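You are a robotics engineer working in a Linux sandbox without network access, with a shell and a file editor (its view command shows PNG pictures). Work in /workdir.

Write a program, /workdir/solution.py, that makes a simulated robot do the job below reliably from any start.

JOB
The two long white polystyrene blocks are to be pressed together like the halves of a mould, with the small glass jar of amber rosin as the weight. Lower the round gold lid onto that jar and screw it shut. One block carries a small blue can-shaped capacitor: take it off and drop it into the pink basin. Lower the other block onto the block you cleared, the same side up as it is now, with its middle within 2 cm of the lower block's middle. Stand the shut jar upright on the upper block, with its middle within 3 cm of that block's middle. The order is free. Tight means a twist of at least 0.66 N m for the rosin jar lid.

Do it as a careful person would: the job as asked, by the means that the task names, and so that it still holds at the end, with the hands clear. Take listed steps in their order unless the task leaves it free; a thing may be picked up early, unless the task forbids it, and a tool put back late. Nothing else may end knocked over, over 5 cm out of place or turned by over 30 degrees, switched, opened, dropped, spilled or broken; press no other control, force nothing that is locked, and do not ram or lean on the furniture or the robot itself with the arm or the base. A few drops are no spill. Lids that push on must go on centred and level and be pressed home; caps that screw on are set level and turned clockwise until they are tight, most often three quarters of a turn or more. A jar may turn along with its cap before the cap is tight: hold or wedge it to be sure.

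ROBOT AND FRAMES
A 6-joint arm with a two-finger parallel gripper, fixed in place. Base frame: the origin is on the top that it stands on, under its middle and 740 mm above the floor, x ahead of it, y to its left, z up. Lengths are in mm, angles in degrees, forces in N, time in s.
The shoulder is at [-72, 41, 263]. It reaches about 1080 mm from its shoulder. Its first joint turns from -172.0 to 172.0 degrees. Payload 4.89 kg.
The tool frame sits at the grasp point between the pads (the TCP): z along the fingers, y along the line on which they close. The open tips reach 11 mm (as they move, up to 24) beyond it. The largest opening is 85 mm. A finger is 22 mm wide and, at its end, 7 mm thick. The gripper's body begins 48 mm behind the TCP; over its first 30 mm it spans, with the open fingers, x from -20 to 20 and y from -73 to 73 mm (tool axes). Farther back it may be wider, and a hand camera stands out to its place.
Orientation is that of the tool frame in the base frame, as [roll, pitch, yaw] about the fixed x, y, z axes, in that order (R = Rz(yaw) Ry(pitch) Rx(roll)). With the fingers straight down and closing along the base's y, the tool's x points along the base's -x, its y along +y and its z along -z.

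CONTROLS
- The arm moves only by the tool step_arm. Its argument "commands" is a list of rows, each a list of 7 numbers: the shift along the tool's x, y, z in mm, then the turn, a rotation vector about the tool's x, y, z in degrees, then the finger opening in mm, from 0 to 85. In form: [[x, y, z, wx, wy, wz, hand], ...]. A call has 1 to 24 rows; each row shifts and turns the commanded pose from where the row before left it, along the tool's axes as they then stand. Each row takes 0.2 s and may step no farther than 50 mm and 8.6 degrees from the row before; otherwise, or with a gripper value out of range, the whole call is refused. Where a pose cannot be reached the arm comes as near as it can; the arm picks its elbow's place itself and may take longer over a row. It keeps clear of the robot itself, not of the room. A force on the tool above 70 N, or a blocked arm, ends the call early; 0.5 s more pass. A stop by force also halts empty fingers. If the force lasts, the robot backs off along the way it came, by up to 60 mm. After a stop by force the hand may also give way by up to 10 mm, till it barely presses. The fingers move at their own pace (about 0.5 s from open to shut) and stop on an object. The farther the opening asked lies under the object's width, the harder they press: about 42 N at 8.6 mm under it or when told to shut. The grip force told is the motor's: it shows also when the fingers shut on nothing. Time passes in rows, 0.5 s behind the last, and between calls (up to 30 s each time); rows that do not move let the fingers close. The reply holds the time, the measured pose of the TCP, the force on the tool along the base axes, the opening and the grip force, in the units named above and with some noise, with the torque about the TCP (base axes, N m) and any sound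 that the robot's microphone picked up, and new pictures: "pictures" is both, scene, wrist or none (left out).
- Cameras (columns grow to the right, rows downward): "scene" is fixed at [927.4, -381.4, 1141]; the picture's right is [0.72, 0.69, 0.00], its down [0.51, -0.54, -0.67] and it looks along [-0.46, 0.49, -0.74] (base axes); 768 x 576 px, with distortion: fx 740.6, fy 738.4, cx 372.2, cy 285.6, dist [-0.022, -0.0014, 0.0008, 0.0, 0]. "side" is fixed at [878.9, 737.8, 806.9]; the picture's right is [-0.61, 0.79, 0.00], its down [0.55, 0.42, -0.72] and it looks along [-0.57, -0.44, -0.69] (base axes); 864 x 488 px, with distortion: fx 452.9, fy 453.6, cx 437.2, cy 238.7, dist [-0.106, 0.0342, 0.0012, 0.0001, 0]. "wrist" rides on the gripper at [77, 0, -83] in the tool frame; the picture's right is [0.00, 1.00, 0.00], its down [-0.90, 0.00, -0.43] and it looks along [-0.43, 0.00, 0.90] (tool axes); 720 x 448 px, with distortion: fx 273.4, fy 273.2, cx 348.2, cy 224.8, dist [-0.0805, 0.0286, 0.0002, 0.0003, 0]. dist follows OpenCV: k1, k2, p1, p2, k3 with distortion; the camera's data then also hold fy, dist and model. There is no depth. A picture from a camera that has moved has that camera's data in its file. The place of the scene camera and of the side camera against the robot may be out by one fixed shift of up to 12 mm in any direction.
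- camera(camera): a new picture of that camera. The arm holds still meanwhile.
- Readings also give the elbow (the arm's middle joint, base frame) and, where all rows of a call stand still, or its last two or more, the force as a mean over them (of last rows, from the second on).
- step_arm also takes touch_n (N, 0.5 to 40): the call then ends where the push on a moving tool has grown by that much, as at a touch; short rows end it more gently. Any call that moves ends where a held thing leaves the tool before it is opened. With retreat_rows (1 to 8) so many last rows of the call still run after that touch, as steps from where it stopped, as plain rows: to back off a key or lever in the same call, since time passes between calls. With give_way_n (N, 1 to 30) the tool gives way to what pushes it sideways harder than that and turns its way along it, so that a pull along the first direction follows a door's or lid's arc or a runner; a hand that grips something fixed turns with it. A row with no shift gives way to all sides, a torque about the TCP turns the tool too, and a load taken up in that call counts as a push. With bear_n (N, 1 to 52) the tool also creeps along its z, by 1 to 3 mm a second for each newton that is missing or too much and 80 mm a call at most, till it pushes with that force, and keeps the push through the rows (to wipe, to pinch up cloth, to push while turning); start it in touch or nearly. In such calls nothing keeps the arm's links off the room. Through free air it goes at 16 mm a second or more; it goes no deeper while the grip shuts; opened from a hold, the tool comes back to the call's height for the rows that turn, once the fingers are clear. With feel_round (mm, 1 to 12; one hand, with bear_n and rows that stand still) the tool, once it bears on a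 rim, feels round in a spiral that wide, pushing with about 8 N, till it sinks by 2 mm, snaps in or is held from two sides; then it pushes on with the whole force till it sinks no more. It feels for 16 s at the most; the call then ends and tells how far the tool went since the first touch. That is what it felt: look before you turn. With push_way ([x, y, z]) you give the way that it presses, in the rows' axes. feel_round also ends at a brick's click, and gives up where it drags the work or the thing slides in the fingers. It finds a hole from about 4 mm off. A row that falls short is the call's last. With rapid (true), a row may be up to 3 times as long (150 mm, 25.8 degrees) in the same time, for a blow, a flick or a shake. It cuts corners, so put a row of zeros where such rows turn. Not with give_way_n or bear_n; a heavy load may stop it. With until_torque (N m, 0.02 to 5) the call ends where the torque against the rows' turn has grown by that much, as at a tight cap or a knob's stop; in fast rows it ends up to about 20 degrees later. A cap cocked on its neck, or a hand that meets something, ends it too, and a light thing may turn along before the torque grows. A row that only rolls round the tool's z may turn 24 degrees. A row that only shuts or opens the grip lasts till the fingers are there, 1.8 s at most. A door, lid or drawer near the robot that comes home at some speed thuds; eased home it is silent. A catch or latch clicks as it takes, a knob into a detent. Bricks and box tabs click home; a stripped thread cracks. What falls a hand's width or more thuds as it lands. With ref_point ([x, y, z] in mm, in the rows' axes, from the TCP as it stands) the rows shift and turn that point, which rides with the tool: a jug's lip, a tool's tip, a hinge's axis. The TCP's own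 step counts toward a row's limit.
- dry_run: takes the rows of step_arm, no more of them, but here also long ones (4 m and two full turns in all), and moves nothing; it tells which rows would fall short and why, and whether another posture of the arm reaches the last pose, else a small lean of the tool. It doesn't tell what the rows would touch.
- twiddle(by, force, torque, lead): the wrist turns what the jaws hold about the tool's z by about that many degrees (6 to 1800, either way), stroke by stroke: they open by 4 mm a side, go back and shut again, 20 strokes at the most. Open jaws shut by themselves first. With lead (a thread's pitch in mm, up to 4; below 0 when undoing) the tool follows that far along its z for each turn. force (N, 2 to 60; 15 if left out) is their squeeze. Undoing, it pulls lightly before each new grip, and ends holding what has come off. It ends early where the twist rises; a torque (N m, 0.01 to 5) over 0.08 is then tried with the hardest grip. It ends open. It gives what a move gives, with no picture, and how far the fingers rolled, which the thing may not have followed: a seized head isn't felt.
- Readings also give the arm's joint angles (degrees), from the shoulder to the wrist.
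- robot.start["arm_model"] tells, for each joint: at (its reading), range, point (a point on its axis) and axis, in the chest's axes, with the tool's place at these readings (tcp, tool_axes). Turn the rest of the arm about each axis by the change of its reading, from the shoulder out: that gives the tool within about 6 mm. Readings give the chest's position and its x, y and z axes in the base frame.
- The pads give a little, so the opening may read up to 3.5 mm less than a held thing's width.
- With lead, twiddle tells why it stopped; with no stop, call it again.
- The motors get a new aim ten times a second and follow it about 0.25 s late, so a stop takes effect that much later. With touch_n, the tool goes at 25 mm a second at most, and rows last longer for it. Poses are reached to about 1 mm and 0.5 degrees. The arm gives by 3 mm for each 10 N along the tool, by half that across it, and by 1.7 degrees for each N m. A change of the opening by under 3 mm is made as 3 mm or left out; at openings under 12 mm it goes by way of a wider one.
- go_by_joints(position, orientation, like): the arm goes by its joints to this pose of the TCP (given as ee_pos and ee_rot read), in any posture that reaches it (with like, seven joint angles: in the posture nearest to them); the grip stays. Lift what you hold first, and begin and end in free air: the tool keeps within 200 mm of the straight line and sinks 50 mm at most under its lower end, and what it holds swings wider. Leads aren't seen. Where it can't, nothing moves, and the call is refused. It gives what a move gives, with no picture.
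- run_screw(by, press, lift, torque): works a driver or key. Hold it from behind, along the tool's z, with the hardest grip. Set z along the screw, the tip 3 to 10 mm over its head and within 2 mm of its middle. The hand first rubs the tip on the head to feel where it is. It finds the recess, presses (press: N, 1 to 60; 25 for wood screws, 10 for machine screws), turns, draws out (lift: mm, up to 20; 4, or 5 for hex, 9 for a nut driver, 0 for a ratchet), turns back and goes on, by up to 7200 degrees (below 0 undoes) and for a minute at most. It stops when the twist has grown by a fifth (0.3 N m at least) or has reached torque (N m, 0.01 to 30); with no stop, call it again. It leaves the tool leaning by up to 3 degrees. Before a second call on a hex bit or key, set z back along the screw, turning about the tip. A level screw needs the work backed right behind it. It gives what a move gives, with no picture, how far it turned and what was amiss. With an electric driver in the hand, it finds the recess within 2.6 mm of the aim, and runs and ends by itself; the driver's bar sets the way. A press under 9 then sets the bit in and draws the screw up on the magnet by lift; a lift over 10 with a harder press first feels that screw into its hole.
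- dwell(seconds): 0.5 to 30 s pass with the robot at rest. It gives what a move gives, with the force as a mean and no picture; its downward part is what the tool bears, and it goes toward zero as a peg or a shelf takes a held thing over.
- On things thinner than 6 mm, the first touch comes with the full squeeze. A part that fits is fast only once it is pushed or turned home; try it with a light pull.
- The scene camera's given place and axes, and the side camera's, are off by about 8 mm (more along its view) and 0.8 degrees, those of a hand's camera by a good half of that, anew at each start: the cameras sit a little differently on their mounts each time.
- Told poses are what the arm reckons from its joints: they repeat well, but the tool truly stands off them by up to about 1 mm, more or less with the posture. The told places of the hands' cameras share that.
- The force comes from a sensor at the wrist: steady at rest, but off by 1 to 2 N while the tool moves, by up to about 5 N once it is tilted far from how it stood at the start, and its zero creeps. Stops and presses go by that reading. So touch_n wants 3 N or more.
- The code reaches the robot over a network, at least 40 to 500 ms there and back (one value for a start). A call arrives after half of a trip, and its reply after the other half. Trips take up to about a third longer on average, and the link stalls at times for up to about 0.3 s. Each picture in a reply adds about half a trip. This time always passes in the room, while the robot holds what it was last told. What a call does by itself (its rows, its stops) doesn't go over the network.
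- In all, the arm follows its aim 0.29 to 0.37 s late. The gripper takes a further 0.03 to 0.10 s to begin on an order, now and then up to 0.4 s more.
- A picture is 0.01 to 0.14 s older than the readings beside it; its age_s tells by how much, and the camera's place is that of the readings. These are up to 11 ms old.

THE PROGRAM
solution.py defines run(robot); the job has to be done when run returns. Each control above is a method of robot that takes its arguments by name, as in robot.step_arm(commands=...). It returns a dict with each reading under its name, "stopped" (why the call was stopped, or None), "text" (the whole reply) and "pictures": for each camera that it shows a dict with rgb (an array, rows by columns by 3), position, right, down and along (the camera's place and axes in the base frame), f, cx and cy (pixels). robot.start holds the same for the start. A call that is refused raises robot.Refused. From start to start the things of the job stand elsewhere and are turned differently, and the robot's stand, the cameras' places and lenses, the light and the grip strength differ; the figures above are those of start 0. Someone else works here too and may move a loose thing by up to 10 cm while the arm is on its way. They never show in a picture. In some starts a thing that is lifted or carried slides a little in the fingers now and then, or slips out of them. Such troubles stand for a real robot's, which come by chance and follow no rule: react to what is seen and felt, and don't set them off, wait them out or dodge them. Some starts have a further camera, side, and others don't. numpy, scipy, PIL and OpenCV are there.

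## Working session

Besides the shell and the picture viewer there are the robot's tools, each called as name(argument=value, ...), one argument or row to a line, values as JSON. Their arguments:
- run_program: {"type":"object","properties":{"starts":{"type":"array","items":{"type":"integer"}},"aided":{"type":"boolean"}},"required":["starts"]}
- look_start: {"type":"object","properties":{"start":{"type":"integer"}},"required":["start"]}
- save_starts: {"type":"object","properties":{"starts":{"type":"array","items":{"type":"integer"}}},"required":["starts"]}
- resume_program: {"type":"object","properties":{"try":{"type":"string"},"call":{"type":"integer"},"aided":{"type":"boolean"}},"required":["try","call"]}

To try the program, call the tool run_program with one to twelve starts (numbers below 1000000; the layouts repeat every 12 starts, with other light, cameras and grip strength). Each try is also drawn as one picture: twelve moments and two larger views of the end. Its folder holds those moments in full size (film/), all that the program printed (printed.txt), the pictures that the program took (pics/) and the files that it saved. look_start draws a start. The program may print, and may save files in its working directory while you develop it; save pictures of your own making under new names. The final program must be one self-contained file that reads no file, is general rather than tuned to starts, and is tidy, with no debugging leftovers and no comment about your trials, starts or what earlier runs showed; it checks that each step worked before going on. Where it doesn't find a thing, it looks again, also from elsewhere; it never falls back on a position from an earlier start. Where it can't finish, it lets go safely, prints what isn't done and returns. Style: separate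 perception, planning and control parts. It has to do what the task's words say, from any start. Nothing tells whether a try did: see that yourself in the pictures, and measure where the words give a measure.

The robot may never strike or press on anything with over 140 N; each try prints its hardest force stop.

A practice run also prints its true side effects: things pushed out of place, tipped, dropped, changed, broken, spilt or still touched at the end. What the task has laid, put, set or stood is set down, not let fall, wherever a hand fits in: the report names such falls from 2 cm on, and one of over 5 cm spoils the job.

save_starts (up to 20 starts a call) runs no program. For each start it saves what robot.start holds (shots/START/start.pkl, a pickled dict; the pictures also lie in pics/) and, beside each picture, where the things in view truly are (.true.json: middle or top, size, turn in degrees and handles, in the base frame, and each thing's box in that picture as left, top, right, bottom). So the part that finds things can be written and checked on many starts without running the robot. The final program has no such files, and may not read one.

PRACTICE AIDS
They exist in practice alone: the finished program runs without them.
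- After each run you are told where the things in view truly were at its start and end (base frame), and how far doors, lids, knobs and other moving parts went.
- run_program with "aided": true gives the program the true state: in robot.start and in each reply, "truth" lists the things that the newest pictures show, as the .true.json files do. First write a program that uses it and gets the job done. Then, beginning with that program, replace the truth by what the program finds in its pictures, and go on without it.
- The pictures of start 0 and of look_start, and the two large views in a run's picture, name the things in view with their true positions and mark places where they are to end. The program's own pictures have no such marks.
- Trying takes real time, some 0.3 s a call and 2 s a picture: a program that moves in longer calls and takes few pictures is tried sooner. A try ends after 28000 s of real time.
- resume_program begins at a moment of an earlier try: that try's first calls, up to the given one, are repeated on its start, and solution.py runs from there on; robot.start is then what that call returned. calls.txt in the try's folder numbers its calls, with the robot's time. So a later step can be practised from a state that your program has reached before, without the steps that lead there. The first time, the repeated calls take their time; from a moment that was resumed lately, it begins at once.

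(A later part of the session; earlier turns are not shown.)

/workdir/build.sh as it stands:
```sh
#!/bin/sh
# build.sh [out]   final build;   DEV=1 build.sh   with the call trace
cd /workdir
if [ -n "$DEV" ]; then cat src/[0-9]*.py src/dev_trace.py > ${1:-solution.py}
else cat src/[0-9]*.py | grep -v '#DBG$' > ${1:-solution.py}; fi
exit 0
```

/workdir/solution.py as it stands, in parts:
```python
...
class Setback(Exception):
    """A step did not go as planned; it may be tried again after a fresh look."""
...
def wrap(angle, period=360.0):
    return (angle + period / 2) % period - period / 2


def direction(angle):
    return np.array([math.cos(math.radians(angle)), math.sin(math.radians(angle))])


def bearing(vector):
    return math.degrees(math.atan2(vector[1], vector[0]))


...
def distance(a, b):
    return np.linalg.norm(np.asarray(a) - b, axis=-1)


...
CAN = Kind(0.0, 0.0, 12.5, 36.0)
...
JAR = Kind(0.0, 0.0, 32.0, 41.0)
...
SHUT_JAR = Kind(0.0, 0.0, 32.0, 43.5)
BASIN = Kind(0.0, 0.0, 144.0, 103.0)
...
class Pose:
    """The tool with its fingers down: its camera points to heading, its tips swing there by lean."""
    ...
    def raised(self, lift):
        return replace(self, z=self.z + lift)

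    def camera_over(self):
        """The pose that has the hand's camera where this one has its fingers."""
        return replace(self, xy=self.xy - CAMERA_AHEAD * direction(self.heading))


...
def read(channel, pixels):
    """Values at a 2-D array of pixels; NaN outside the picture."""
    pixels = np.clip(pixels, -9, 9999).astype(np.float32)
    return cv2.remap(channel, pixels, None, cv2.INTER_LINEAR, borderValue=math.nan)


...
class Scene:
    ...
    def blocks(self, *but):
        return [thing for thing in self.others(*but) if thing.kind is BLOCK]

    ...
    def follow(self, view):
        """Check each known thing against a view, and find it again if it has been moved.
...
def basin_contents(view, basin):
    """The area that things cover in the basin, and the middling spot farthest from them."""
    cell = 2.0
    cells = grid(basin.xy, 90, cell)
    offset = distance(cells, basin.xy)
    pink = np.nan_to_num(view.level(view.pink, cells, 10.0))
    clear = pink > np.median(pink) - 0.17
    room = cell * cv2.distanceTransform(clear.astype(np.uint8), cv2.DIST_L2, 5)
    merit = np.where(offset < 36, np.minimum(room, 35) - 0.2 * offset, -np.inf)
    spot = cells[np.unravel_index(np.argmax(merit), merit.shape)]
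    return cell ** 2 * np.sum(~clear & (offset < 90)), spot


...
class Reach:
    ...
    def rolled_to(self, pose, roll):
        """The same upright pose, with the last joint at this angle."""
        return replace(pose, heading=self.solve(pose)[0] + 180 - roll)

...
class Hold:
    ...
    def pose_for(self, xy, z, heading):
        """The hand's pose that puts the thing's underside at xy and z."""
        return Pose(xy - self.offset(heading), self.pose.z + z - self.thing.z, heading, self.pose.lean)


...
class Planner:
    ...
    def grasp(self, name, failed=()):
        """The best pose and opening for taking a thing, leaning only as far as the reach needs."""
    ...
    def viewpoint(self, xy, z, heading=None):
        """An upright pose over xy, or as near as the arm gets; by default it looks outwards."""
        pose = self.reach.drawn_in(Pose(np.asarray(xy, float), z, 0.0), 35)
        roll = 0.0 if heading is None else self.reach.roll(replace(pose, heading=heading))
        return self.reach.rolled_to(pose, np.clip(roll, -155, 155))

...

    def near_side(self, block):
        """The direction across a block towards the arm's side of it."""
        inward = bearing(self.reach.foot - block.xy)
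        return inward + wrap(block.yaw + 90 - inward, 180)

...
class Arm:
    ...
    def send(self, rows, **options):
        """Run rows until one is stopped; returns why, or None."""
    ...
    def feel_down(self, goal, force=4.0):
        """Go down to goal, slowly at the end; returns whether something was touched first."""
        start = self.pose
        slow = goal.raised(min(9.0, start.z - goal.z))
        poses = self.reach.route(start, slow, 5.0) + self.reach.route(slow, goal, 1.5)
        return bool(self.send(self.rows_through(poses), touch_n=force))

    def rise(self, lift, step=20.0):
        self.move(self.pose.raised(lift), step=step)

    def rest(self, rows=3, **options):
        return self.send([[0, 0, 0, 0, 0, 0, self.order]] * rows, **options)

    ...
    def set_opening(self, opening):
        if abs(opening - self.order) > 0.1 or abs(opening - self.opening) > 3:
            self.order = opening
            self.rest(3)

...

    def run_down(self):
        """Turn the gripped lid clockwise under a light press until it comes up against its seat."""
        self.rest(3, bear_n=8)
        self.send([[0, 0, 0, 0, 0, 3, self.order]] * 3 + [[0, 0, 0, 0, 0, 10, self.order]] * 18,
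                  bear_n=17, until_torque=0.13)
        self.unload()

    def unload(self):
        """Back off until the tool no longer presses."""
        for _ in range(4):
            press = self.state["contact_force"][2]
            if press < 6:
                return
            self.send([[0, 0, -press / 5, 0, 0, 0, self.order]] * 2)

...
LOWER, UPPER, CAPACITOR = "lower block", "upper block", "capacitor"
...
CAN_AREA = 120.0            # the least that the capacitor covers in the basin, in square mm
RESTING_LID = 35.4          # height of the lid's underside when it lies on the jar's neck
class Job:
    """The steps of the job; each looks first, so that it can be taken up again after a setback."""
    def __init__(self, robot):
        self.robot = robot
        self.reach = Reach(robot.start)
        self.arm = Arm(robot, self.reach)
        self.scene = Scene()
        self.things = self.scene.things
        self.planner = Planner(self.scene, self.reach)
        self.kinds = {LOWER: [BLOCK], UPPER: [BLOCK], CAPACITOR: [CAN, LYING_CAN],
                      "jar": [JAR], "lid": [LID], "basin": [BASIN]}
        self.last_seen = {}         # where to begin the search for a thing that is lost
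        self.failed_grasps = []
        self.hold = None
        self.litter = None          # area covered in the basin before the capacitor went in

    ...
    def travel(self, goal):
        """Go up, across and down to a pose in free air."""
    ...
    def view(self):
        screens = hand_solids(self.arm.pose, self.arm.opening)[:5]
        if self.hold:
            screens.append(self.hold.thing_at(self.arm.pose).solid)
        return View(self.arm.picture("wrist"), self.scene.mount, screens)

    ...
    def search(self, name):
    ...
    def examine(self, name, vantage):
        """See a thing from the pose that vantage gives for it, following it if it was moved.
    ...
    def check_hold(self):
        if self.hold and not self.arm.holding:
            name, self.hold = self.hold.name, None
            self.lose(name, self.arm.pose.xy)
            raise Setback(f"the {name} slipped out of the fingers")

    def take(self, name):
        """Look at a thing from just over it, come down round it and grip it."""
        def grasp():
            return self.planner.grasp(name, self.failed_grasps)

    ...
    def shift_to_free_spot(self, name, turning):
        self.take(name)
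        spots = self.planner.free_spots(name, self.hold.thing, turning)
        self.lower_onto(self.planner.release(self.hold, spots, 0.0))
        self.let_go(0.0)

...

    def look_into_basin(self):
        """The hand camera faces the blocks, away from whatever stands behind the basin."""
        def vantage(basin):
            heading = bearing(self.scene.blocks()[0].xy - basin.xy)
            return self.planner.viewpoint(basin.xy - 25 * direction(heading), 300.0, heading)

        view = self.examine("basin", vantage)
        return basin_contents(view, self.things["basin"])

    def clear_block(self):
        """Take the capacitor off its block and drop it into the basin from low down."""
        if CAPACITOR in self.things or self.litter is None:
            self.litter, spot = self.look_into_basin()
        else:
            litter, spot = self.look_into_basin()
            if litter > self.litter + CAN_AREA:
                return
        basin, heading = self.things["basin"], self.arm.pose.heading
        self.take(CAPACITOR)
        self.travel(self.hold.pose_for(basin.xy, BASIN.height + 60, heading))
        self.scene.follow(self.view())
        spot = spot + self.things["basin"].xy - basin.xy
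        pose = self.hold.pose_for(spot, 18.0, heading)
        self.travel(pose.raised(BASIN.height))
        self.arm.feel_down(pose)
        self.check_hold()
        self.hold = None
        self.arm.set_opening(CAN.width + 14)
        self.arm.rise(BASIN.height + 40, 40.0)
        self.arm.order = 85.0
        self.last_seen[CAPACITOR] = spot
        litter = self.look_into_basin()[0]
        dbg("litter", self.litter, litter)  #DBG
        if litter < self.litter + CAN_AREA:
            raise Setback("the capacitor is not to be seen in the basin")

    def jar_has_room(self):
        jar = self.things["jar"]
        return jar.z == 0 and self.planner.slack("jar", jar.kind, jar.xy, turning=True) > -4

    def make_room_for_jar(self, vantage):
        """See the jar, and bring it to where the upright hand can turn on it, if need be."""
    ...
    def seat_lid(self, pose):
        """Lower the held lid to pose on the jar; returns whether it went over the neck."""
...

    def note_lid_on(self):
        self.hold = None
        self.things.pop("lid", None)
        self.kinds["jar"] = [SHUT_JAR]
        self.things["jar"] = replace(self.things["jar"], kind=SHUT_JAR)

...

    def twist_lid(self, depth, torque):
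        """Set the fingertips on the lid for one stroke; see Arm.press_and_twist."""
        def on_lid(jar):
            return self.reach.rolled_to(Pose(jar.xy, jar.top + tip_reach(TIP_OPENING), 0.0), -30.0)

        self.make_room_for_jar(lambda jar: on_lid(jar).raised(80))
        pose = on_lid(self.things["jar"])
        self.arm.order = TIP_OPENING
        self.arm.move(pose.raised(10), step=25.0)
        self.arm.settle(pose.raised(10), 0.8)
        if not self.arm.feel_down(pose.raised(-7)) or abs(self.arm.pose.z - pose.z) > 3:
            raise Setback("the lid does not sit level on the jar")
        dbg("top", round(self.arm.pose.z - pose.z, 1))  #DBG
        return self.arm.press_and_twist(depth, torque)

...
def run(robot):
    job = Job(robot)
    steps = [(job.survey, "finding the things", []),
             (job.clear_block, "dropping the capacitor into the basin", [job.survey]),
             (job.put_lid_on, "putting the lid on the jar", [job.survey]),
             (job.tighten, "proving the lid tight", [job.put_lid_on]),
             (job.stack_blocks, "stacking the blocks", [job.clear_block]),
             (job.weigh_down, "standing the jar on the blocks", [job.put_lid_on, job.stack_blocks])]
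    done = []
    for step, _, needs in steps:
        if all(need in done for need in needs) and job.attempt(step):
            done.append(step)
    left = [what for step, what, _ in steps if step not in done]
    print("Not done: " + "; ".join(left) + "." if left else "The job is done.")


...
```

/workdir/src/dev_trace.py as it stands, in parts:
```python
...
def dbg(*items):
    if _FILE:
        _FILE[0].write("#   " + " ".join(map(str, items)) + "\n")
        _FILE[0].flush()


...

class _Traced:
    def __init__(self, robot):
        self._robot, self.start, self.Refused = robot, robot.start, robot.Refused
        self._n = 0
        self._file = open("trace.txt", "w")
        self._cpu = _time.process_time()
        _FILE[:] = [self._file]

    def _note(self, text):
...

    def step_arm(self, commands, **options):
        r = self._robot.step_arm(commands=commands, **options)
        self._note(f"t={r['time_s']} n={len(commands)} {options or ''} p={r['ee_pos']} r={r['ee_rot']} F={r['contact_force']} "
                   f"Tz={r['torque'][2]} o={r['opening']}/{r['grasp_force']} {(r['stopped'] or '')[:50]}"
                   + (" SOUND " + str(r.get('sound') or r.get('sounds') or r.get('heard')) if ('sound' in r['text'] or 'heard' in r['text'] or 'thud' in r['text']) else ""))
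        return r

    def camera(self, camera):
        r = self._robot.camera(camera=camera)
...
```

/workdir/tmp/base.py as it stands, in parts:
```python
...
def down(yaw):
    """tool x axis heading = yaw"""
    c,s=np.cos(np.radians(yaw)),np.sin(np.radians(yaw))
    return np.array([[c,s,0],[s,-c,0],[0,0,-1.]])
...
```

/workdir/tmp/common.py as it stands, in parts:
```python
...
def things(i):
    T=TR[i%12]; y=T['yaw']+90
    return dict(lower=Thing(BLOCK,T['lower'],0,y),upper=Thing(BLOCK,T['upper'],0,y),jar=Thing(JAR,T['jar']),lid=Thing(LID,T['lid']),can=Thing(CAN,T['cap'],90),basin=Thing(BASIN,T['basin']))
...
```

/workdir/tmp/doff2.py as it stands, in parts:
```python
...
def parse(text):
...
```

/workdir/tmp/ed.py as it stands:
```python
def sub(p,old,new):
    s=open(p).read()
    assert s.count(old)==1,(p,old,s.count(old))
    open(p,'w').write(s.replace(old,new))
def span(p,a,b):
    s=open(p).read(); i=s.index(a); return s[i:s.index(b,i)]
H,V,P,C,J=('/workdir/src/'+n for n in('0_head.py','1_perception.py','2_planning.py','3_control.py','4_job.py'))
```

```bash
cd /workdir/tmp && python - <<'E'
from ed import *
sub(C,span(C,'    def run_down','    def unload'),'''    def run_down(self):
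        """Turn the gripped lid clockwise under a light press; returns whether it met its seat."""
        self.rest(3, bear_n=8)
        rows = [[0, 0, 0, 0, 0, turn, self.order] for turn in [3] * 3 + [10] * 18]
        stopped = self.send(rows, bear_n=17, until_torque=0.13) or ""
        self.unload()
        return "torque grew" in stopped

''')
sub(J,span(J,'    def note_lid_on','    def twist_lid'),'''    def screw_lid_on(self):
        """Take the lid, lower it onto the jar's neck and run it down to its seat."""
        if "lid" not in self.things:
            self.search("lid")
        if self.planner.grasp("lid")[0].lean:
            self.shift_to_free_spot("lid", turning=False)
        self.take("lid")
        if abs(self.hold.pose.lean) > 3:
            raise Setback("the lid is out of the upright hand's reach")

        for _ in range(3):
            self.examine("jar", lambda jar: self.reach.rolled_to(
                Pose(jar.xy, 125.0, 0.0), -100.0).camera_over())
            if not self.jar_has_room():
                raise Setback("the jar has been moved to where it cannot be shut")
            jar = self.things["jar"]
            pose = self.hold.pose_for(jar.xy, RESTING_LID, self.arm.pose.heading)
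            if self.seat_lid(pose) and self.arm.run_down():
                dbg("run down", round(wrap(pose.heading - self.arm.pose.heading)), round(self.arm.pose.z - pose.z, 1))  #DBG
                self.hold, self.last_seen["lid"] = None, jar.xy
                self.things["jar"] = replace(jar, kind=SHUT_JAR)
                self.arm.set_opening(76.0)
                self.arm.rise(30)
                return
        raise Setback("the lid does not drop over the jar's neck")

    def shut_jar(self):
        def above(jar):
            return self.planner.viewpoint(jar.xy, jar.top + 170)

        self.make_room_for_jar(above)
        if self.things["jar"].kind is JAR:
            self.screw_lid_on()
            self.examine("jar", above)
        if self.things["jar"].kind is JAR:
            raise Setback("the lid is not on the jar")
        self.kinds["jar"] = [SHUT_JAR]
        self.things.pop("lid", None)

''')
s=open(J).read().replace('job.put_lid_on','job.shut_jar'); open(J,'w').write(s)
sub(J,span(J,'    def clear_block','    def jar_has_room'),'''    def drop_into_basin(self, spot):
        """Let the held capacitor go just over the basin's floor, at spot from its middle."""
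        heading = self.planner.basin_heading()
        for _ in range(3):
            self.travel(self.hold.pose_for(self.things["basin"].xy, BASIN.height + 60, heading))
            self.scene.follow(self.view())
            pose = self.hold.pose_for(self.things["basin"].xy + spot, 18.0, heading)
            self.travel(pose.raised(BASIN.height))
            self.arm.feel_down(pose)
            self.check_hold()
            if self.arm.pose.z < pose.z + 30:
                self.hold, self.last_seen[CAPACITOR] = None, pose.xy
                self.arm.set_opening(CAN.width + 14)
                self.arm.rise(BASIN.height + 40, 40.0)
                return
        raise Setback("the hand does not get down into the basin")

    def clear_block(self):
        """Take the capacitor off its block and drop it into the basin from low down."""
        litter, spot = self.look_into_basin()
        if CAPACITOR in self.things:
            self.litter = litter
        if litter < self.litter + CAN_AREA:
            self.take(CAPACITOR)
            self.drop_into_basin(spot)
            litter, _ = self.look_into_basin()
        dbg("litter", self.litter, litter)  #DBG
        if litter < self.litter + CAN_AREA:
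            raise Setback("the capacitor is not to be seen in the basin")

''')
sub(J,span(J,'    def look_into_basin','        view = self.examine("basin"'),'''    def look_into_basin(self):
        def vantage(basin):
            heading = self.planner.basin_heading()
            return self.planner.viewpoint(basin.xy - 25 * direction(heading), 300.0, heading)

        self.arm.order = 85.0
''')
sub(J,'''        self.litter = None          #''','''        self.litter = math.inf      #''')
sub(P,'''    def near_side(self, block):''','''    def basin_heading(self):
        """Over the basin, the hand's camera faces the blocks, away from what stands behind it."""
        basin = self.scene.things["basin"]
        heading = bearing(self.scene.blocks()[0].xy - basin.xy)
        return self.viewpoint(basin.xy, BASIN.height, heading).heading

    def near_side(self, block):''')
sub(V,'''    """The area that things cover in the basin, and the middling spot farthest from them."""''','''    """The area that things cover in the basin, and the way from its middle to a clear spot."""''')
sub(V,'''(offset < 90)), spot''','''(offset < 90)), spot - basin.xy''')
E
cd .. && python - <<'E'
s=open('src/dev_trace.py').read()
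s=s.replace('''    def step_arm(self, commands, **options):
        r = self._robot.step_arm(commands=commands, **options)
''','''    def step_arm(self, commands, **options):
        fault = _fault(self, commands, options)
        if fault:
            commands = fault
        r = self._robot.step_arm(commands=commands, **options)
        if fault:
            r["stopped"] = "the held thing left the tool (INJECTED)"
''')
s=s.replace('''class _Traced:''','''FAULTS = {}
_JOB = []
_init = Job.__init__


def _new_init(self, robot):
    _init(self, robot)
    _JOB[:] = [self]


Job.__init__ = _new_init
_JARS = [(448, 497), (197, 737), (960, 105), (421, 481), (469, 532), (786, 93), (459, 583), (590, -715), (563, 404), (813, 58), (113, 644), (791, -95)]


def _fault(traced, commands, options):
    """FAULTS[layout] = list of [thing, function on the stack, row]: the fingers open at that row."""
    if not FAULTS or not _JOB or not _JOB[0].hold:
        return None
    if not hasattr(traced, "faults"):
        t = traced.start["truth"]
        t = t["things"] if isinstance(t, dict) else t
        jar = [x["centre"][:2] for x in t if x["name"] == "rosin jar"][0]
        traced.faults = [list(f) for f in FAULTS.get(int(np.argmin(distance(_JARS, jar))), [])]
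    names = [f.function for f in _inspect.stack(0)]
    for f in traced.faults:
        if f[0] == _JOB[0].hold.name and f[1] in names:
            traced.faults.remove(f)
            k = min(f[2], len(commands))
            dbg("FAULT", f)
            return commands[:k] + [r[:6] + [85.0] for r in (commands[k:k + 1] + [[0.0] * 7] * 3)[:3]]


class _Traced:''')
open('src/dev_trace.py','w').write(s)
E
cat > tmp/faults1.py <<'E'
FAULTS.update({0:[("capacitor","move",2)], 1:[("capacitor","move",5)], 2:[("capacitor","move",4)], 3:[("capacitor","move",3)],
 4:[("lid","move",3)], 5:[("lid","move",5)], 6:[("lid","feel_down",0)], 7:[("upper block","move",3)], 8:[("upper block","move",5)],
 9:[("upper block","feel_down",0)], 10:[("capacitor","move",6)], 11:[("lid","move",6)]})
E
DEV=1 ./build.sh && cat tmp/faults1.py >> solution.py && python -c "import ast;ast.parse(open('solution.py').read())"
```

```text
(no output)
```

run_program(
  starts=[156,157,158,159,160,161,162,163,164,165,166,167],
  aided=true,
)

```text
start 156: the program ran to its end; ended at 291 s after 148 calls; force stops 0; side effects: none; picture: runs/042_start156/film.png
truly, at the start (base frame, mm): rosin jar middle [448.0, 497.0, 21.0], turned -136.0 degrees; dead capacitor middle [403.0, 403.0, 108.0], turned -135.0 degrees; scrap basin middle [428.0, 11.0, 52.0], turned -135.0 degrees; polystyrene packing block middle [242.0, 265.0, 45.0], turned -135.0 degrees; polystyrene packing block middle [403.0, 403.0, 45.0], turned -135.0 degrees; memory stick middle [518.0, 285.0, 35.0], turned -135.0 degrees; usb hub middle [498.0, 265.0, 9.0], turned -135.0 degrees
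truly, at the end (base frame, mm): rosin jar middle [402.0, 402.0, 200.0], turned -42.0 degrees; dead capacitor middle [398.0, -8.0, 22.0], turned 104.0 degrees; scrap basin middle [428.0, 11.0, 52.0], turned -135.0 degrees; polystyrene packing block middle [402.0, 404.0, 135.0], turned -135.0 degrees; polystyrene packing block middle [403.0, 403.0, 45.0], turned -135.0 degrees; rosin jar lid middle [402.0, 402.0, 219.0], turned -38.0 degrees; memory stick middle [518.0, 285.0, 35.0], turned -135.0 degrees; usb hub middle [498.0, 265.0, 9.0], turned -135.0 degrees
truly, parts that move: up arrow key slides from 0 (shut) to 1 (open) mm: -0 at the start, -0 to -0 on the way, -0 at the end; slash key slides from 0 (shut) to 1 (open) mm: -0 at the start, -0 to -0 on the way, -0 at the end; close bracket key slides from 0 (shut) to 1 (open) mm: -0 at the start, -0 to -0 on the way, -0 at the end; enter key slides from 0 (shut) to 1 (open) mm: -0 at the start, -0 to -0 on the way, -0 at the end; equals key slides from 0 (shut) to 1 (open) mm: -0 at the start, -0 to -0 on the way, -0 at the end; forward arrow key slides from 0 (shut) to 1 (open) mm: -0 at the start, -0 to -0 on the way, -0 at the end; lamp switch slides from 0 (shut) to 12 (open) mm: 12 at the start, 12 to 12 on the way, 12 at the end; quote key slides from 0 (shut) to 1 (open) mm: -0 at the start, -0 to -0 on the way, -0 at the end
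clear_block: a move was cut short (the held thing left the tool (INJECTED))
The job is done.

start 157: the program ran to its end; ended at 225 s after 134 calls; force stops 0; side effects: none; picture: runs/042_start157/film.png
truly, at the start (base frame, mm): rosin jar middle [197.0, 737.0, 21.0], turned 1.0 degrees; dead capacitor middle [0.0, 670.0, 108.0], turned -90.0 degrees; scrap basin middle [295.0, 410.0, 52.0], turned -90.0 degrees; polystyrene packing block middle [0.0, 410.0, 45.0], turned -90.0 degrees; polystyrene packing block middle [0.0, 670.0, 45.0], turned -90.0 degrees
truly, at the end (base frame, mm): rosin jar middle [67.0, 818.0, 21.0], turned 135.0 degrees; dead capacitor middle [281.0, 380.0, 16.0], turned 48.0 degrees; scrap basin middle [295.0, 410.0, 52.0], turned -90.0 degrees; polystyrene packing block middle [0.0, 410.0, 45.0], turned -90.0 degrees; polystyrene packing block middle [0.0, 670.0, 45.0], turned -90.0 degrees; rosin jar lid middle [67.0, 818.0, 39.0], turned 46.0 degrees; memory stick middle [165.0, 668.0, 35.0], turned -90.0 degrees; usb hub middle [165.0, 640.0, 9.0], turned -90.0 degrees; reversing camera lead middle [284.0, 923.0, 4.0]; up arrow key middle [296.0, 968.0, 14.0], slid to -0.0 (shut 0.0, open 1.0); slash key middle [304.0, 962.0, 14.0], slid to -0.0 (shut 0.0, open 1.0); close bracket key middle [312.0, 957.0, 14.0], slid to -0.0 (shut 0.0, open 1.0); enter key middle [295.0, 984.0, 14.0], slid to -0.0 (shut 0.0, open 1.0); forward arrow key middle [303.0, 977.0, 14.0], slid to -0.0 (shut 0.0, open 1.0); equals key middle [320.0, 952.0, 14.0], slid to -0.0 (shut 0.0, open 1.0); quote key middle [311.0, 972.0, 14.0], slid to -0.0 (shut 0.0, open 1.0)
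truly, parts that move: up arrow key slides from 0 (shut) to 1 (open) mm: -0 at the start, -0 to -0 on the way, -0 at the end; slash key slides from 0 (shut) to 1 (open) mm: -0 at the start, -0 to -0 on the way, -0 at the end; close bracket key slides from 0 (shut) to 1 (open) mm: -0 at the start, -0 to -0 on the way, -0 at the end; enter key slides from 0 (shut) to 1 (open) mm: -0 at the start, -0 to -0 on the way, -0 at the end; equals key slides from 0 (shut) to 1 (open) mm: -0 at the start, -0 to -0 on the way, -0 at the end; lamp switch slides from 0 (shut) to 12 (open) mm: 12 at the start, 12 to 12 on the way, 12 at the end; forward arrow key slides from 0 (shut) to 1 (open) mm: -0 at the start, -0 to -0 on the way, -0 at the end; quote key slides from 0 (shut) to 1 (open) mm: -0 at the start, -0 to -0 on the way, -0 at the end
clear_block: a move was cut short (the held thing left the tool (INJECTED))
clear_block: the capacitor is not to be seen in the basin
clear_block: there is no room to grip the capacitor
clear_block: there is no room to grip the capacitor
clear_block: there is no room to grip the capacitor
clear_block: there is no room to grip the capacitor
Not done: dropping the capacitor into the basin; stacking the blocks; standing the jar on the blocks.

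start 158: the program ran to its end; ended at 295 s after 168 calls; force stops 0; side effects: none; picture: runs/042_start158/film.png
truly, at the start (base frame, mm): rosin jar middle [960.0, 105.0, 21.0], turned -90.0 degrees; dead capacitor middle [770.0, 0.0, 108.0], turned 180.0 degrees; scrap basin middle [510.0, -295.0, 52.0], turned 180.0 degrees; polystyrene packing block middle [419.0, 35.0, 45.0], turned -180.0 degrees; polystyrene packing block middle [770.0, 0.0, 45.0], turned -180.0 degrees; sponge middle [340.0, -165.0, 16.0]; lamp switch middle [355.0, -445.0, 33.0], slid to 12.0 (shut 0.0, open 12.0); relay board middle [240.0, -270.0, 10.0], turned -180.0 degrees; gooseneck lamp middle [430.0, -490.0, 99.0], turned 180.0 degrees; spliced wire with shrink sleeve middle [225.0, -172.0, 3.0], turned -166.0 degrees; black wire offcut middle [589.0, -355.0, 63.0]; old heat sink middle [525.0, -259.0, 13.0], turned 165.0 degrees; scrap circuit board middle [532.0, -317.0, 9.0], turned -155.0 degrees; lithium cell middle [132.0, -205.0, 9.0], turned -82.0 degrees; lithium cell middle [92.0, -222.0, 9.0], turned -104.0 degrees
truly, at the end (base frame, mm): rosin jar middle [770.0, 0.0, 200.0], turned -154.0 degrees; dead capacitor middle [477.0, -284.0, 22.0], turned 40.0 degrees; scrap basin middle [510.0, -295.0, 52.0], turned 180.0 degrees; polystyrene packing block middle [770.0, 0.0, 135.0], turned 180.0 degrees; polystyrene packing block middle [770.0, 0.0, 45.0], turned -180.0 degrees; rosin jar lid middle [770.0, 0.0, 219.0], turned -178.0 degrees; memory stick middle [768.0, -165.0, 35.0], turned 180.0 degrees; usb hub middle [740.0, -165.0, 9.0], turned 180.0 degrees
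truly, parts that move: lamp switch slides from 0 (shut) to 12 (open) mm: 12 at the start, 12 to 12 on the way, 12 at the end; enter key slides from 0 (shut) to 1 (open) mm: -0 at the start, -0 to -0 on the way, -0 at the end; up arrow key slides from 0 (shut) to 1 (open) mm: -0 at the start, -0 to -0 on the way, -0 at the end; slash key slides from 0 (shut) to 1 (open) mm: -0 at the start, -0 to -0 on the way, -0 at the end; close bracket key slides from 0 (shut) to 1 (open) mm: -0 at the start, -0 to -0 on the way, -0 at the end; equals key slides from 0 (shut) to 1 (open) mm: -0 at the start, -0 to -0 on the way, -0 at the end; forward arrow key slides from 0 (shut) to 1 (open) mm: -0 at the start, -0 to -0 on the way, -0 at the end; quote key slides from 0 (shut) to 1 (open) mm: -0 at the start, -0 to -0 on the way, -0 at the end
clear_block: a move was cut short (the held thing left the tool (INJECTED))
shut_jar: the fingers did not get round the jar
The job is done.

start 159: the program ran to its end; ended at 259 s after 132 calls; force stops 0; side effects: none; picture: runs/042_start159/film.png
truly, at the start (base frame, mm): rosin jar middle [421.0, 481.0, 21.0], turned -50.0 degrees; dead capacitor middle [368.0, 368.0, 108.0], turned -135.0 degrees; scrap basin middle [392.0, -24.0, 52.0], turned -135.0 degrees; polystyrene packing block middle [263.0, 287.0, 45.0], turned -135.0 degrees; polystyrene packing block middle [368.0, 368.0, 45.0], turned -135.0 degrees
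truly, at the end (base frame, mm): rosin jar middle [367.0, 368.0, 200.0], turned -176.0 degrees; dead capacitor middle [360.0, -42.0, 22.0], turned 162.0 degrees; scrap basin middle [392.0, -24.0, 52.0], turned -135.0 degrees; polystyrene packing block middle [367.0, 367.0, 135.0], turned -135.0 degrees; polystyrene packing block middle [368.0, 368.0, 45.0], turned -135.0 degrees; rosin jar lid middle [367.0, 368.0, 219.0], turned 108.0 degrees; memory stick middle [483.0, 250.0, 35.0], turned -135.0 degrees; usb hub middle [463.0, 230.0, 9.0], turned -135.0 degrees
truly, parts that move: enter key slides from 0 (shut) to 1 (open) mm: -0 at the start, -0 to -0 on the way, -0 at the end; up arrow key slides from 0 (shut) to 1 (open) mm: -0 at the start, -0 to -0 on the way, -0 at the end; slash key slides from 0 (shut) to 1 (open) mm: -0 at the start, -0 to -0 on the way, -0 at the end; close bracket key slides from 0 (shut) to 1 (open) mm: -0 at the start, -0 to -0 on the way, -0 at the end; equals key slides from 0 (shut) to 1 (open) mm: -0 at the start, -0 to -0 on the way, -0 at the end; lamp switch slides from 0 (shut) to 12 (open) mm: 12 at the start, 12 to 12 on the way, 12 at the end; mute key slides from 0 (shut) to 1 (open) mm: -0 at the start, -0 to -0 on the way, -0 at the end; copy key slides from 0 (shut) to 1 (open) mm: -0 at the start, -0 to -0 on the way, -0 at the end
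clear_block: a move was cut short (the held thing left the tool (INJECTED))
The job is done.

start 160: the program ran to its end; ended at 274 s after 131 calls; force stops 0; side effects: none; picture: runs/042_start160/film.png
truly, at the start (base frame, mm): rosin jar middle [469.0, 532.0, 21.0], turned -53.0 degrees; dead capacitor middle [368.0, 368.0, 108.0], turned -135.0 degrees; scrap basin middle [392.0, -24.0, 52.0], turned -135.0 degrees; polystyrene packing block middle [276.0, 286.0, 45.0], turned -135.0 degrees; polystyrene packing block middle [368.0, 368.0, 45.0], turned -135.0 degrees
truly, at the end (base frame, mm): rosin jar middle [367.0, 368.0, 200.0], turned -80.0 degrees; dead capacitor middle [360.0, -42.0, 22.0], turned 104.0 degrees; scrap basin middle [392.0, -24.0, 52.0], turned -135.0 degrees; polystyrene packing block middle [367.0, 368.0, 135.0], turned -135.0 degrees; polystyrene packing block middle [368.0, 368.0, 45.0], turned -135.0 degrees; rosin jar lid middle [367.0, 368.0, 219.0], turned -154.0 degrees; memory stick middle [483.0, 250.0, 35.0], turned -135.0 degrees; usb hub middle [463.0, 230.0, 9.0], turned -135.0 degrees
truly, parts that move: enter key slides from 0 (shut) to 1 (open) mm: -0 at the start, -0 to -0 on the way, -0 at the end; up arrow key slides from 0 (shut) to 1 (open) mm: -0 at the start, -0 to -0 on the way, -0 at the end; slash key slides from 0 (shut) to 1 (open) mm: -0 at the start, -0 to -0 on the way, -0 at the end; close bracket key slides from 0 (shut) to 1 (open) mm: -0 at the start, -0 to -0 on the way, -0 at the end; equals key slides from 0 (shut) to 1 (open) mm: -0 at the start, -0 to -0 on the way, -0 at the end; lamp switch slides from 0 (shut) to 12 (open) mm: 12 at the start, 12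 to 12 on the way, 12 at the end; del key slides from 0 (shut) to 1 (open) mm: -0 at the start, -0 to -0 on the way, -0 at the end; minus key slides from 0 (shut) to 1 (open) mm: -0 at the start, -0 to -0 on the way, -0 at the end
shut_jar: a move was cut short (the held thing left the tool (INJECTED))
weigh_down: a move was cut short (stopped in row 5: the held thing left the tool; the commanded pose is now the measured one)
The job is done.

start 161: the program ran to its end; ended at 223 s after 128 calls; force stops 0; side effects: none; picture: runs/042_start161/film.png
truly, at the start (base frame, mm): rosin jar middle [786.0, 93.0, 21.0], turned 1.0 degrees; dead capacitor middle [670.0, 0.0, 108.0], turned 180.0 degrees; scrap basin middle [410.0, -295.0, 52.0], turned 180.0 degrees; polystyrene packing block middle [460.0, 4.0, 45.0], turned -180.0 degrees; polystyrene packing block middle [670.0, 0.0, 45.0], turned -180.0 degrees
truly, at the end (base frame, mm): rosin jar middle [668.0, -1.0, 200.0], turned 90.0 degrees; dead capacitor middle [376.0, -286.0, 22.0], turned 62.0 degrees; scrap basin middle [410.0, -295.0, 52.0], turned 180.0 degrees; polystyrene packing block middle [669.0, -1.0, 135.0], turned 180.0 degrees; polystyrene packing block middle [670.0, 0.0, 45.0], turned -180.0 degrees; rosin jar lid middle [668.0, -1.0, 219.0], turned -68.0 degrees; memory stick middle [668.0, -165.0, 35.0], turned 180.0 degrees; usb hub middle [640.0, -165.0, 9.0], turned 180.0 degrees
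truly, parts that move: enter key slides from 0 (shut) to 1 (open) mm: -0 at the start, -0 to -0 on the way, -0 at the end; up arrow key slides from 0 (shut) to 1 (open) mm: -0 at the start, -0 to -0 on the way, -0 at the end; slash key slides from 0 (shut) to 1 (open) mm: -0 at the start, -0 to -0 on the way, -0 at the end; close bracket key slides from 0 (shut) to 1 (open) mm: -0 at the start, -0 to -0 on the way, -0 at the end; equals key slides from 0 (shut) to 1 (open) mm: -0 at the start, -0 to -0 on the way, -0 at the end; lamp switch slides from 0 (shut) to 12 (open) mm: 12 at the start, 12 to 12 on the way, 12 at the end; forward arrow key slides from 0 (shut) to 1 (open) mm: -0 at the start, -0 to -0 on the way, -0 at the end; quote key slides from 0 (shut) to 1 (open) mm: -0 at the start, -0 to -0 on the way, -0 at the end
shut_jar: a move was cut short (the held thing left the tool (INJECTED))
The job is done.

start 162: the program ran to its end; ended at 226 s after 129 calls; force stops 1, the hardest at 71 N; side effects: none; picture: runs/042_start162/film.png
truly, at the start (base frame, mm): rosin jar middle [459.0, 583.0, 21.0], turned -142.0 degrees; dead capacitor middle [403.0, 403.0, 108.0], turned -135.0 degrees; scrap basin middle [428.0, 11.0, 52.0], turned -135.0 degrees; polystyrene packing block middle [271.0, 255.0, 45.0], turned -135.0 degrees; polystyrene packing block middle [403.0, 403.0, 45.0], turned -135.0 degrees
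truly, at the end (base frame, mm): rosin jar middle [404.0, 404.0, 200.0], turned 3.0 degrees; dead capacitor middle [397.0, -5.0, 22.0], turned 107.0 degrees; scrap basin middle [428.0, 11.0, 52.0], turned -135.0 degrees; polystyrene packing block middle [403.0, 404.0, 135.0], turned -135.0 degrees; polystyrene packing block middle [403.0, 403.0, 45.0], turned -135.0 degrees; rosin jar lid middle [404.0, 404.0, 219.0], turned 28.0 degrees; usb hub middle [499.0, 265.0, 9.0], turned -135.0 degrees
truly, parts that move: enter key slides from 0 (shut) to 1 (open) mm: -0 at the start, -0 to -0 on the way, -0 at the end; up arrow key slides from 0 (shut) to 1 (open) mm: -0 at the start, -0 to -0 on the way, -0 at the end; slash key slides from 0 (shut) to 1 (open) mm: -0 at the start, -0 to -0 on the way, -0 at the end; close bracket key slides from 0 (shut) to 1 (open) mm: -0 at the start, -0 to -0 on the way, -0 at the end; equals key slides from 0 (shut) to 1 (open) mm: -0 at the start, -0 to -0 on the way, -0 at the end; lamp switch slides from 0 (shut) to 12 (open) mm: 12 at the start, 12 to 12 on the way, 12 at the end; forward arrow key slides from 0 (shut) to 1 (open) mm: -0 at the start, -0 to -0 on the way, -0 at the end; quote key slides from 0 (shut) to 1 (open) mm: -0 at the start, -0 to -0 on the way, -0 at the end
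shut_jar: the lid slipped out of the fingers
tighten: the lid does not sit level on the jar
The job is done.

start 163: the program ran to its end; ended at 490 s after 245 calls; force stops 0; side effects: foam tipped; foam was dropped, not set down; picture: runs/042_start163/film.png
truly, at the start (base frame, mm): rosin jar middle [590.0, -715.0, 21.0], turned 136.0 degrees; dead capacitor middle [544.0, -544.0, 108.0], turned 135.0 degrees; scrap basin middle [152.0, -569.0, 52.0], turned 135.0 degrees; polystyrene packing block middle [301.0, -234.0, 45.0], turned 135.0 degrees; polystyrene packing block middle [544.0, -544.0, 45.0], turned 135.0 degrees
truly, at the end (base frame, mm): rosin jar middle [642.0, -646.0, 21.0], turned -44.0 degrees; dead capacitor middle [142.0, -538.0, 22.0], turned 16.0 degrees; scrap basin middle [152.0, -569.0, 52.0], turned 135.0 degrees; polystyrene packing block middle [359.0, -295.0, 30.0], turned -9.0 degrees; polystyrene packing block middle [544.0, -544.0, 45.0], turned 135.0 degrees; rosin jar lid middle [642.0, -646.0, 39.0], turned -28.0 degrees; memory stick middle [426.0, -660.0, 35.0], turned 135.0 degrees; usb hub middle [407.0, -640.0, 9.0], turned 135.0 degrees; touch screen middle [337.0, -819.0, 25.0], turned 131.0 degrees; reversing camera lead middle [523.0, -924.0, 4.0]
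truly, parts that move: up arrow key slides from 0 (shut) to 1 (open) mm: -0 at the start, -0 to -0 on the way, -0 at the end; slash key slides from 0 (shut) to 1 (open) mm: -0 at the start, -0 to -0 on the way, -0 at the end; close bracket key slides from 0 (shut) to 1 (open) mm: -0 at the start, -0 to -0 on the way, -0 at the end; enter key slides from 0 (shut) to 1 (open) mm: -0 at the start, -0 to -0 on the way, -0 at the end; equals key slides from 0 (shut) to 1 (open) mm: -0 at the start, -0 to -0 on the way, -0 at the end; lamp switch slides from 0 (shut) to 12 (open) mm: 12 at the start, 12 to 12 on the way, 12 at the end; forward arrow key slides from 0 (shut) to 1 (open) mm: -0 at the start, -0 to -0 on the way, -0 at the end; quote key slides from 0 (shut) to 1 (open) mm: -0 at the start, -0 to -0 on the way, -0 at the end
stack_blocks: a move was cut short (the held thing left the tool (INJECTED))
stack_blocks: the upper block is nowhere to be seen
stack_blocks: the upper block is nowhere to be seen
stack_blocks: the upper block is nowhere to be seen
stack_blocks: the upper block is nowhere to be seen
stack_blocks: the upper block is nowhere to be seen
Not done: stacking the blocks; standing the jar on the blocks.

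start 164: the program ran to its end; ended at 541 s after 265 calls; force stops 0; side effects: foam tipped; foam was dropped, not set down; picture: runs/042_start164/film.png
truly, at the start (base frame, mm): rosin jar middle [563.0, 404.0, 21.0], turned -124.0 degrees; dead capacitor middle [368.0, 368.0, 108.0], turned -135.0 degrees; scrap basin middle [392.0, -24.0, 52.0], turned -135.0 degrees; polystyrene packing block middle [269.0, 301.0, 45.0], turned -135.0 degrees; polystyrene packing block middle [368.0, 368.0, 45.0], turned -135.0 degrees; memory stick middle [483.0, 250.0, 35.0], turned -135.0 degrees; black wire offcut middle [491.0, -11.0, 63.0]; usb hub middle [463.0, 230.0, 9.0], turned -135.0 degrees; touch screen middle [642.0, 160.0, 25.0], turned -139.0 degrees; hub cable middle [497.0, 50.0, 7.0]; screen cable middle [550.0, 38.0, 7.0]; touch screen cable middle [559.0, 23.0, 11.0]; old heat sink middle [378.0, 12.0, 13.0], turned -150.0 degrees; scrap circuit board middle [424.0, -24.0, 9.0], turned -110.0 degrees; touch screen usb plug middle [637.0, -65.0, 34.0], turned -147.0 degrees; sound jack plug middle [605.0, -95.0, 40.0], turned -147.0 degrees
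truly, at the end (base frame, mm): rosin jar middle [506.0, 468.0, 21.0], turned 70.0 degrees; dead capacitor middle [361.0, -39.0, 22.0], turned 103.0 degrees; scrap basin middle [392.0, -24.0, 52.0], turned -135.0 degrees; polystyrene packing block middle [301.0, 306.0, 30.0], turned 45.0 degrees; polystyrene packing block middle [368.0, 368.0, 45.0], turned -135.0 degrees; black wire offcut middle [491.0, -11.0, 63.0]; memory stick middle [483.0, 250.0, 35.0], turned -135.0 degrees; hub cable middle [497.0, 50.0, 7.0]; usb hub middle [463.0, 230.0, 9.0], turned -135.0 degrees; touch screen middle [642.0, 160.0, 25.0], turned -139.0 degrees; screen cable middle [550.0, 38.0, 7.0]; touch screen cable middle [559.0, 23.0, 11.0]; old heat sink middle [378.0, 12.0, 13.0], turned -150.0 degrees; scrap circuit board middle [424.0, -24.0, 9.0], turned -110.0 degrees; touch screen usb plug middle [637.0, -65.0, 34.0], turned -147.0 degrees; sound jack plug middle [605.0, -95.0, 40.0], turned -147.0 degrees
truly, parts that move: enter key slides from 0 (shut) to 1 (open) mm: -0 at the start, -0 to -0 on the way, -0 at the end; forward arrow key slides from 0 (shut) to 1 (open) mm: -0 at the start, -0 to -0 on the way, -0 at the end; quote key slides from 0 (shut) to 1 (open) mm: -0 at the start, -0 to -0 on the way, -0 at the end; del key slides from 0 (shut) to 1 (open) mm: -0 at the start, -0 to -0 on the way, -0 at the end; dot key slides from 0 (shut) to 1 (open) mm: -0 at the start, -0 to -0 on the way, -0 at the end; space key slides from 0 (shut) to 1 (open) mm: -0 at the start, -0 to -0 on the way, -0 at the end; mute key slides from 0 (shut) to 1 (open) mm: -0 at the start, -0 to -0 on the way, -0 at the end; copy key slides from 0 (shut) to 1 (open) mm: -0 at the start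, -0 to -0 on the way, -0 at the end
stack_blocks: a move was cut short (the held thing left the tool (INJECTED))
stack_blocks: the upper block is nowhere to be seen
stack_blocks: the upper block is nowhere to be seen
stack_blocks: the upper block is nowhere to be seen
stack_blocks: the upper block is nowhere to be seen
stack_blocks: the upper block is nowhere to be seen
Not done: stacking the blocks; standing the jar on the blocks.

start 165: the program ran to its end; ended at 216 s after 130 calls; force stops 0; side effects: none; picture: runs/042_start165/film.png
truly, at the start (base frame, mm): rosin jar middle [813.0, 58.0, 21.0], turned 81.0 degrees; dead capacitor middle [570.0, 0.0, 108.0], turned 180.0 degrees; scrap basin middle [310.0, -295.0, 52.0], turned 180.0 degrees; polystyrene packing block middle [424.0, 7.0, 45.0], turned -180.0 degrees; polystyrene packing block middle [570.0, 0.0, 45.0], turned -180.0 degrees; black wire offcut middle [389.0, -355.0, 63.0]; sound jack plug middle [410.0, -496.0, 40.0], turned 168.0 degrees; keyboard receiver plug middle [431.0, -502.0, 36.0], turned 168.0 degrees; touch screen usb plug middle [454.0, -496.0, 34.0], turned 168.0 degrees; touch screen cable middle [462.0, -379.0, 11.0]; hub usb plug middle [433.0, -491.0, 28.0], turned 168.0 degrees; screen power plug middle [399.0, -496.0, 28.0], turned 168.0 degrees; screen cable middle [466.0, -362.0, 7.0]; hub cable middle [436.0, -316.0, 7.0]; screen plug middle [485.0, -502.0, 30.0], turned 168.0 degrees; flat box of solder wire middle [453.0, -491.0, 9.0], turned 161.0 degrees
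truly, at the end (base frame, mm): rosin jar middle [572.0, 1.0, 200.0], turned -20.0 degrees; dead capacitor middle [277.0, -284.0, 22.0], turned 62.0 degrees; scrap basin middle [310.0, -295.0, 52.0], turned 180.0 degrees; polystyrene packing block middle [571.0, 1.0, 135.0], turned 179.0 degrees; polystyrene packing block middle [570.0, 0.0, 45.0], turned 180.0 degrees; rosin jar lid middle [572.0, 1.0, 219.0], turned 117.0 degrees; memory stick middle [568.0, -165.0, 35.0], turned 180.0 degrees; usb hub middle [540.0, -165.0, 9.0], turned 180.0 degrees
truly, parts that move: up arrow key slides from 0 (shut) to 1 (open) mm: -0 at the start, -0 to -0 on the way, -0 at the end; slash key slides from 0 (shut) to 1 (open) mm: -0 at the start, -0 to -0 on the way, -0 at the end; close bracket key slides from 0 (shut) to 1 (open) mm: -0 at the start, -0 to -0 on the way, -0 at the end; enter key slides from 0 (shut) to 1 (open) mm: -0 at the start, -0 to -0 on the way, -0 at the end; equals key slides from 0 (shut) to 1 (open) mm: -0 at the start, -0 to -0 on the way, -0 at the end; lamp switch slides from 0 (shut) to 12 (open) mm: 12 at the start, 12 to 12 on the way, 12 at the end; forward arrow key slides from 0 (shut) to 1 (open) mm: -0 at the start, -0 to -0 on the way, -0 at the end; quote key slides from 0 (shut) to 1 (open) mm: -0 at the start, -0 to -0 on the way, -0 at the end
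stack_blocks: the upper block slipped out of the fingers
The job is done.

start 166: the program ran to its end; ended at 186 s after 93 calls; force stops 0; side effects: none; picture: runs/042_start166/film.png
truly, at the start (base frame, mm): rosin jar middle [113.0, 644.0, 21.0], turned 175.0 degrees; dead capacitor middle [0.0, 520.0, 108.0], turned -90.0 degrees; scrap basin middle [295.0, 260.0, 52.0], turned -90.0 degrees; polystyrene packing block middle [2.0, 435.0, 45.0], turned -90.0 degrees; polystyrene packing block middle [0.0, 520.0, 45.0], turned -90.0 degrees; memory stick middle [165.0, 518.0, 35.0], turned -90.0 degrees; usb hub middle [165.0, 490.0, 9.0], turned -90.0 degrees; black wire offcut middle [355.0, 339.0, 63.0]; hub cable middle [316.0, 386.0, 7.0]; old heat sink middle [259.0, 275.0, 13.0], turned -105.0 degrees; screen cable middle [362.0, 416.0, 7.0]; touch screen middle [341.0, 567.0, 25.0], turned -94.0 degrees; touch screen cable middle [379.0, 412.0, 11.0]; scrap circuit board middle [317.0, 282.0, 9.0], turned -65.0 degrees
truly, at the end (base frame, mm): rosin jar middle [23.0, 674.0, 21.0], turned 124.0 degrees; dead capacitor middle [83.0, 478.0, 18.0], turned -141.0 degrees; scrap basin middle [295.0, 260.0, 52.0], turned -90.0 degrees; polystyrene packing block middle [2.0, 434.0, 45.0], turned -90.0 degrees; polystyrene packing block middle [0.0, 530.0, 45.0], turned -86.0 degrees; rosin jar lid middle [23.0, 674.0, 39.0], turned -143.0 degrees; memory stick middle [165.0, 518.0, 35.0], turned -90.0 degrees; usb hub middle [165.0, 490.0, 9.0], turned -90.0 degrees; reversing camera lead middle [284.0, 773.0, 4.0]; up arrow key middle [296.0, 818.0, 14.0], slid to -0.0 (shut 0.0, open 1.0); slash key middle [304.0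, 812.0, 14.0], slid to -0.0 (shut 0.0, open 1.0); enter key middle [295.0, 834.0, 14.0], slid to -0.0 (shut 0.0, open 1.0); forward arrow key middle [303.0, 827.0, 14.0], slid to -0.0 (shut 0.0, open 1.0); quote key middle [311.0, 822.0, 14.0], slid to -0.0 (shut 0.0, open 1.0); open bracket key middle [318.0, 816.0, 14.0], slid to -0.0 (shut 0.0, open 1.0); back arrow key middle [309.0, 836.0, 14.0], slid to -0.0 (shut 0.0, open 1.0)
truly, parts that move: battery charger switch slides from 0 (shut) to 12 (open) mm: 0 at the start, 0 to 0 on the way, 0 at the end; lamp switch slides from 0 (shut) to 12 (open) mm: 12 at the start, 12 to 12 on the way, 12 at the end; up arrow key slides from 0 (shut) to 1 (open) mm: -0 at the start, -0 to -0 on the way, -0 at the end; slash key slides from 0 (shut) to 1 (open) mm: -0 at the start, -0 to -0 on the way, -0 at the end; enter key slides from 0 (shut) to 1 (open) mm: -0 at the start, -0 to -0 on the way, -0 at the end; forward arrow key slides from 0 (shut) to 1 (open) mm: -0 at the start, -0 to -0 on the way, -0 at the end; quote key slides from 0 (shut) to 1 (open) mm: -0 at the start, -0 to -0 on the way, -0 at the end; close bracket key slides from 0 (shut) to 1 (open) mm: -0 at the start, -0 to -0 on the way, -0 at the end
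clear_block: a move was cut short (the held thing left the tool (INJECTED))
clear_block: there is no room to grip the capacitor
clear_block: there is no room to grip the capacitor
clear_block: there is no room to grip the capacitor
clear_block: there is no room to grip the capacitor
clear_block: there is no room to grip the capacitor
Not done: dropping the capacitor into the basin; stacking the blocks; standing the jar on the blocks.

start 167: the program ran to its end; ended at 256 s after 143 calls; force stops 0; side effects: none; picture: runs/042_start167/film.png
truly, at the start (base frame, mm): rosin jar middle [791.0, -95.0, 21.0], turned -179.0 degrees; dead capacitor middle [670.0, 0.0, 108.0], turned 180.0 degrees; scrap basin middle [410.0, -295.0, 52.0], turned 180.0 degrees; polystyrene packing block middle [466.0, 27.0, 45.0], turned 180.0 degrees; polystyrene packing block middle [670.0, 0.0, 45.0], turned 180.0 degrees; memory stick middle [668.0, -165.0, 35.0], turned 180.0 degrees; black wire offcut middle [489.0, -355.0, 63.0]; usb hub middle [640.0, -165.0, 9.0], turned 180.0 degrees; hub cable middle [536.0, -316.0, 7.0]; touch screen middle [717.0, -341.0, 25.0], turned 176.0 degrees; screen cable middle [566.0, -362.0, 7.0]; touch screen cable middle [562.0, -379.0, 11.0]; old heat sink middle [425.0, -259.0, 13.0], turned 165.0 degrees; scrap circuit board middle [432.0, -317.0, 9.0], turned -155.0 degrees; sound jack plug middle [510.0, -496.0, 40.0], turned 168.0 degrees; touch screen usb plug middle [554.0, -496.0, 34.0], turned 168.0 degrees
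truly, at the end (base frame, mm): rosin jar middle [670.0, 0.0, 200.0], turned 120.0 degrees; dead capacitor middle [376.0, -286.0, 22.0], turned 58.0 degrees; scrap basin middle [410.0, -295.0, 52.0], turned 180.0 degrees; polystyrene packing block middle [671.0, 0.0, 135.0], turned 179.0 degrees; polystyrene packing block middle [670.0, 0.0, 45.0], turned 180.0 degrees; rosin jar lid middle [670.0, 0.0, 219.0], turned 156.0 degrees; memory stick middle [668.0, -165.0, 35.0], turned 180.0 degrees; usb hub middle [640.0, -165.0, 9.0], turned 180.0 degrees
truly, parts that move: enter key slides from 0 (shut) to 1 (open) mm: -0 at the start, -0 to -0 on the way, -0 at the end; up arrow key slides from 0 (shut) to 1 (open) mm: -0 at the start, -0 to -0 on the way, -0 at the end; slash key slides from 0 (shut) to 1 (open) mm: -0 at the start, -0 to -0 on the way, -0 at the end; close bracket key slides from 0 (shut) to 1 (open) mm: -0 at the start, -0 to -0 on the way, -0 at the end; equals key slides from 0 (shut) to 1 (open) mm: -0 at the start, -0 to -0 on the way, -0 at the end; lamp switch slides from 0 (shut) to 12 (open) mm: 12 at the start, 12 to 12 on the way, 12 at the end; mute key slides from 0 (shut) to 1 (open) mm: -0 at the start, -0 to -0 on the way, -0 at the end; copy key slides from 0 (shut) to 1 (open) mm: -0 at the start, -0 to -0 on the way, -0 at the end
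shut_jar: a move was cut short (the held thing left the tool (INJECTED))
The job is done.
```

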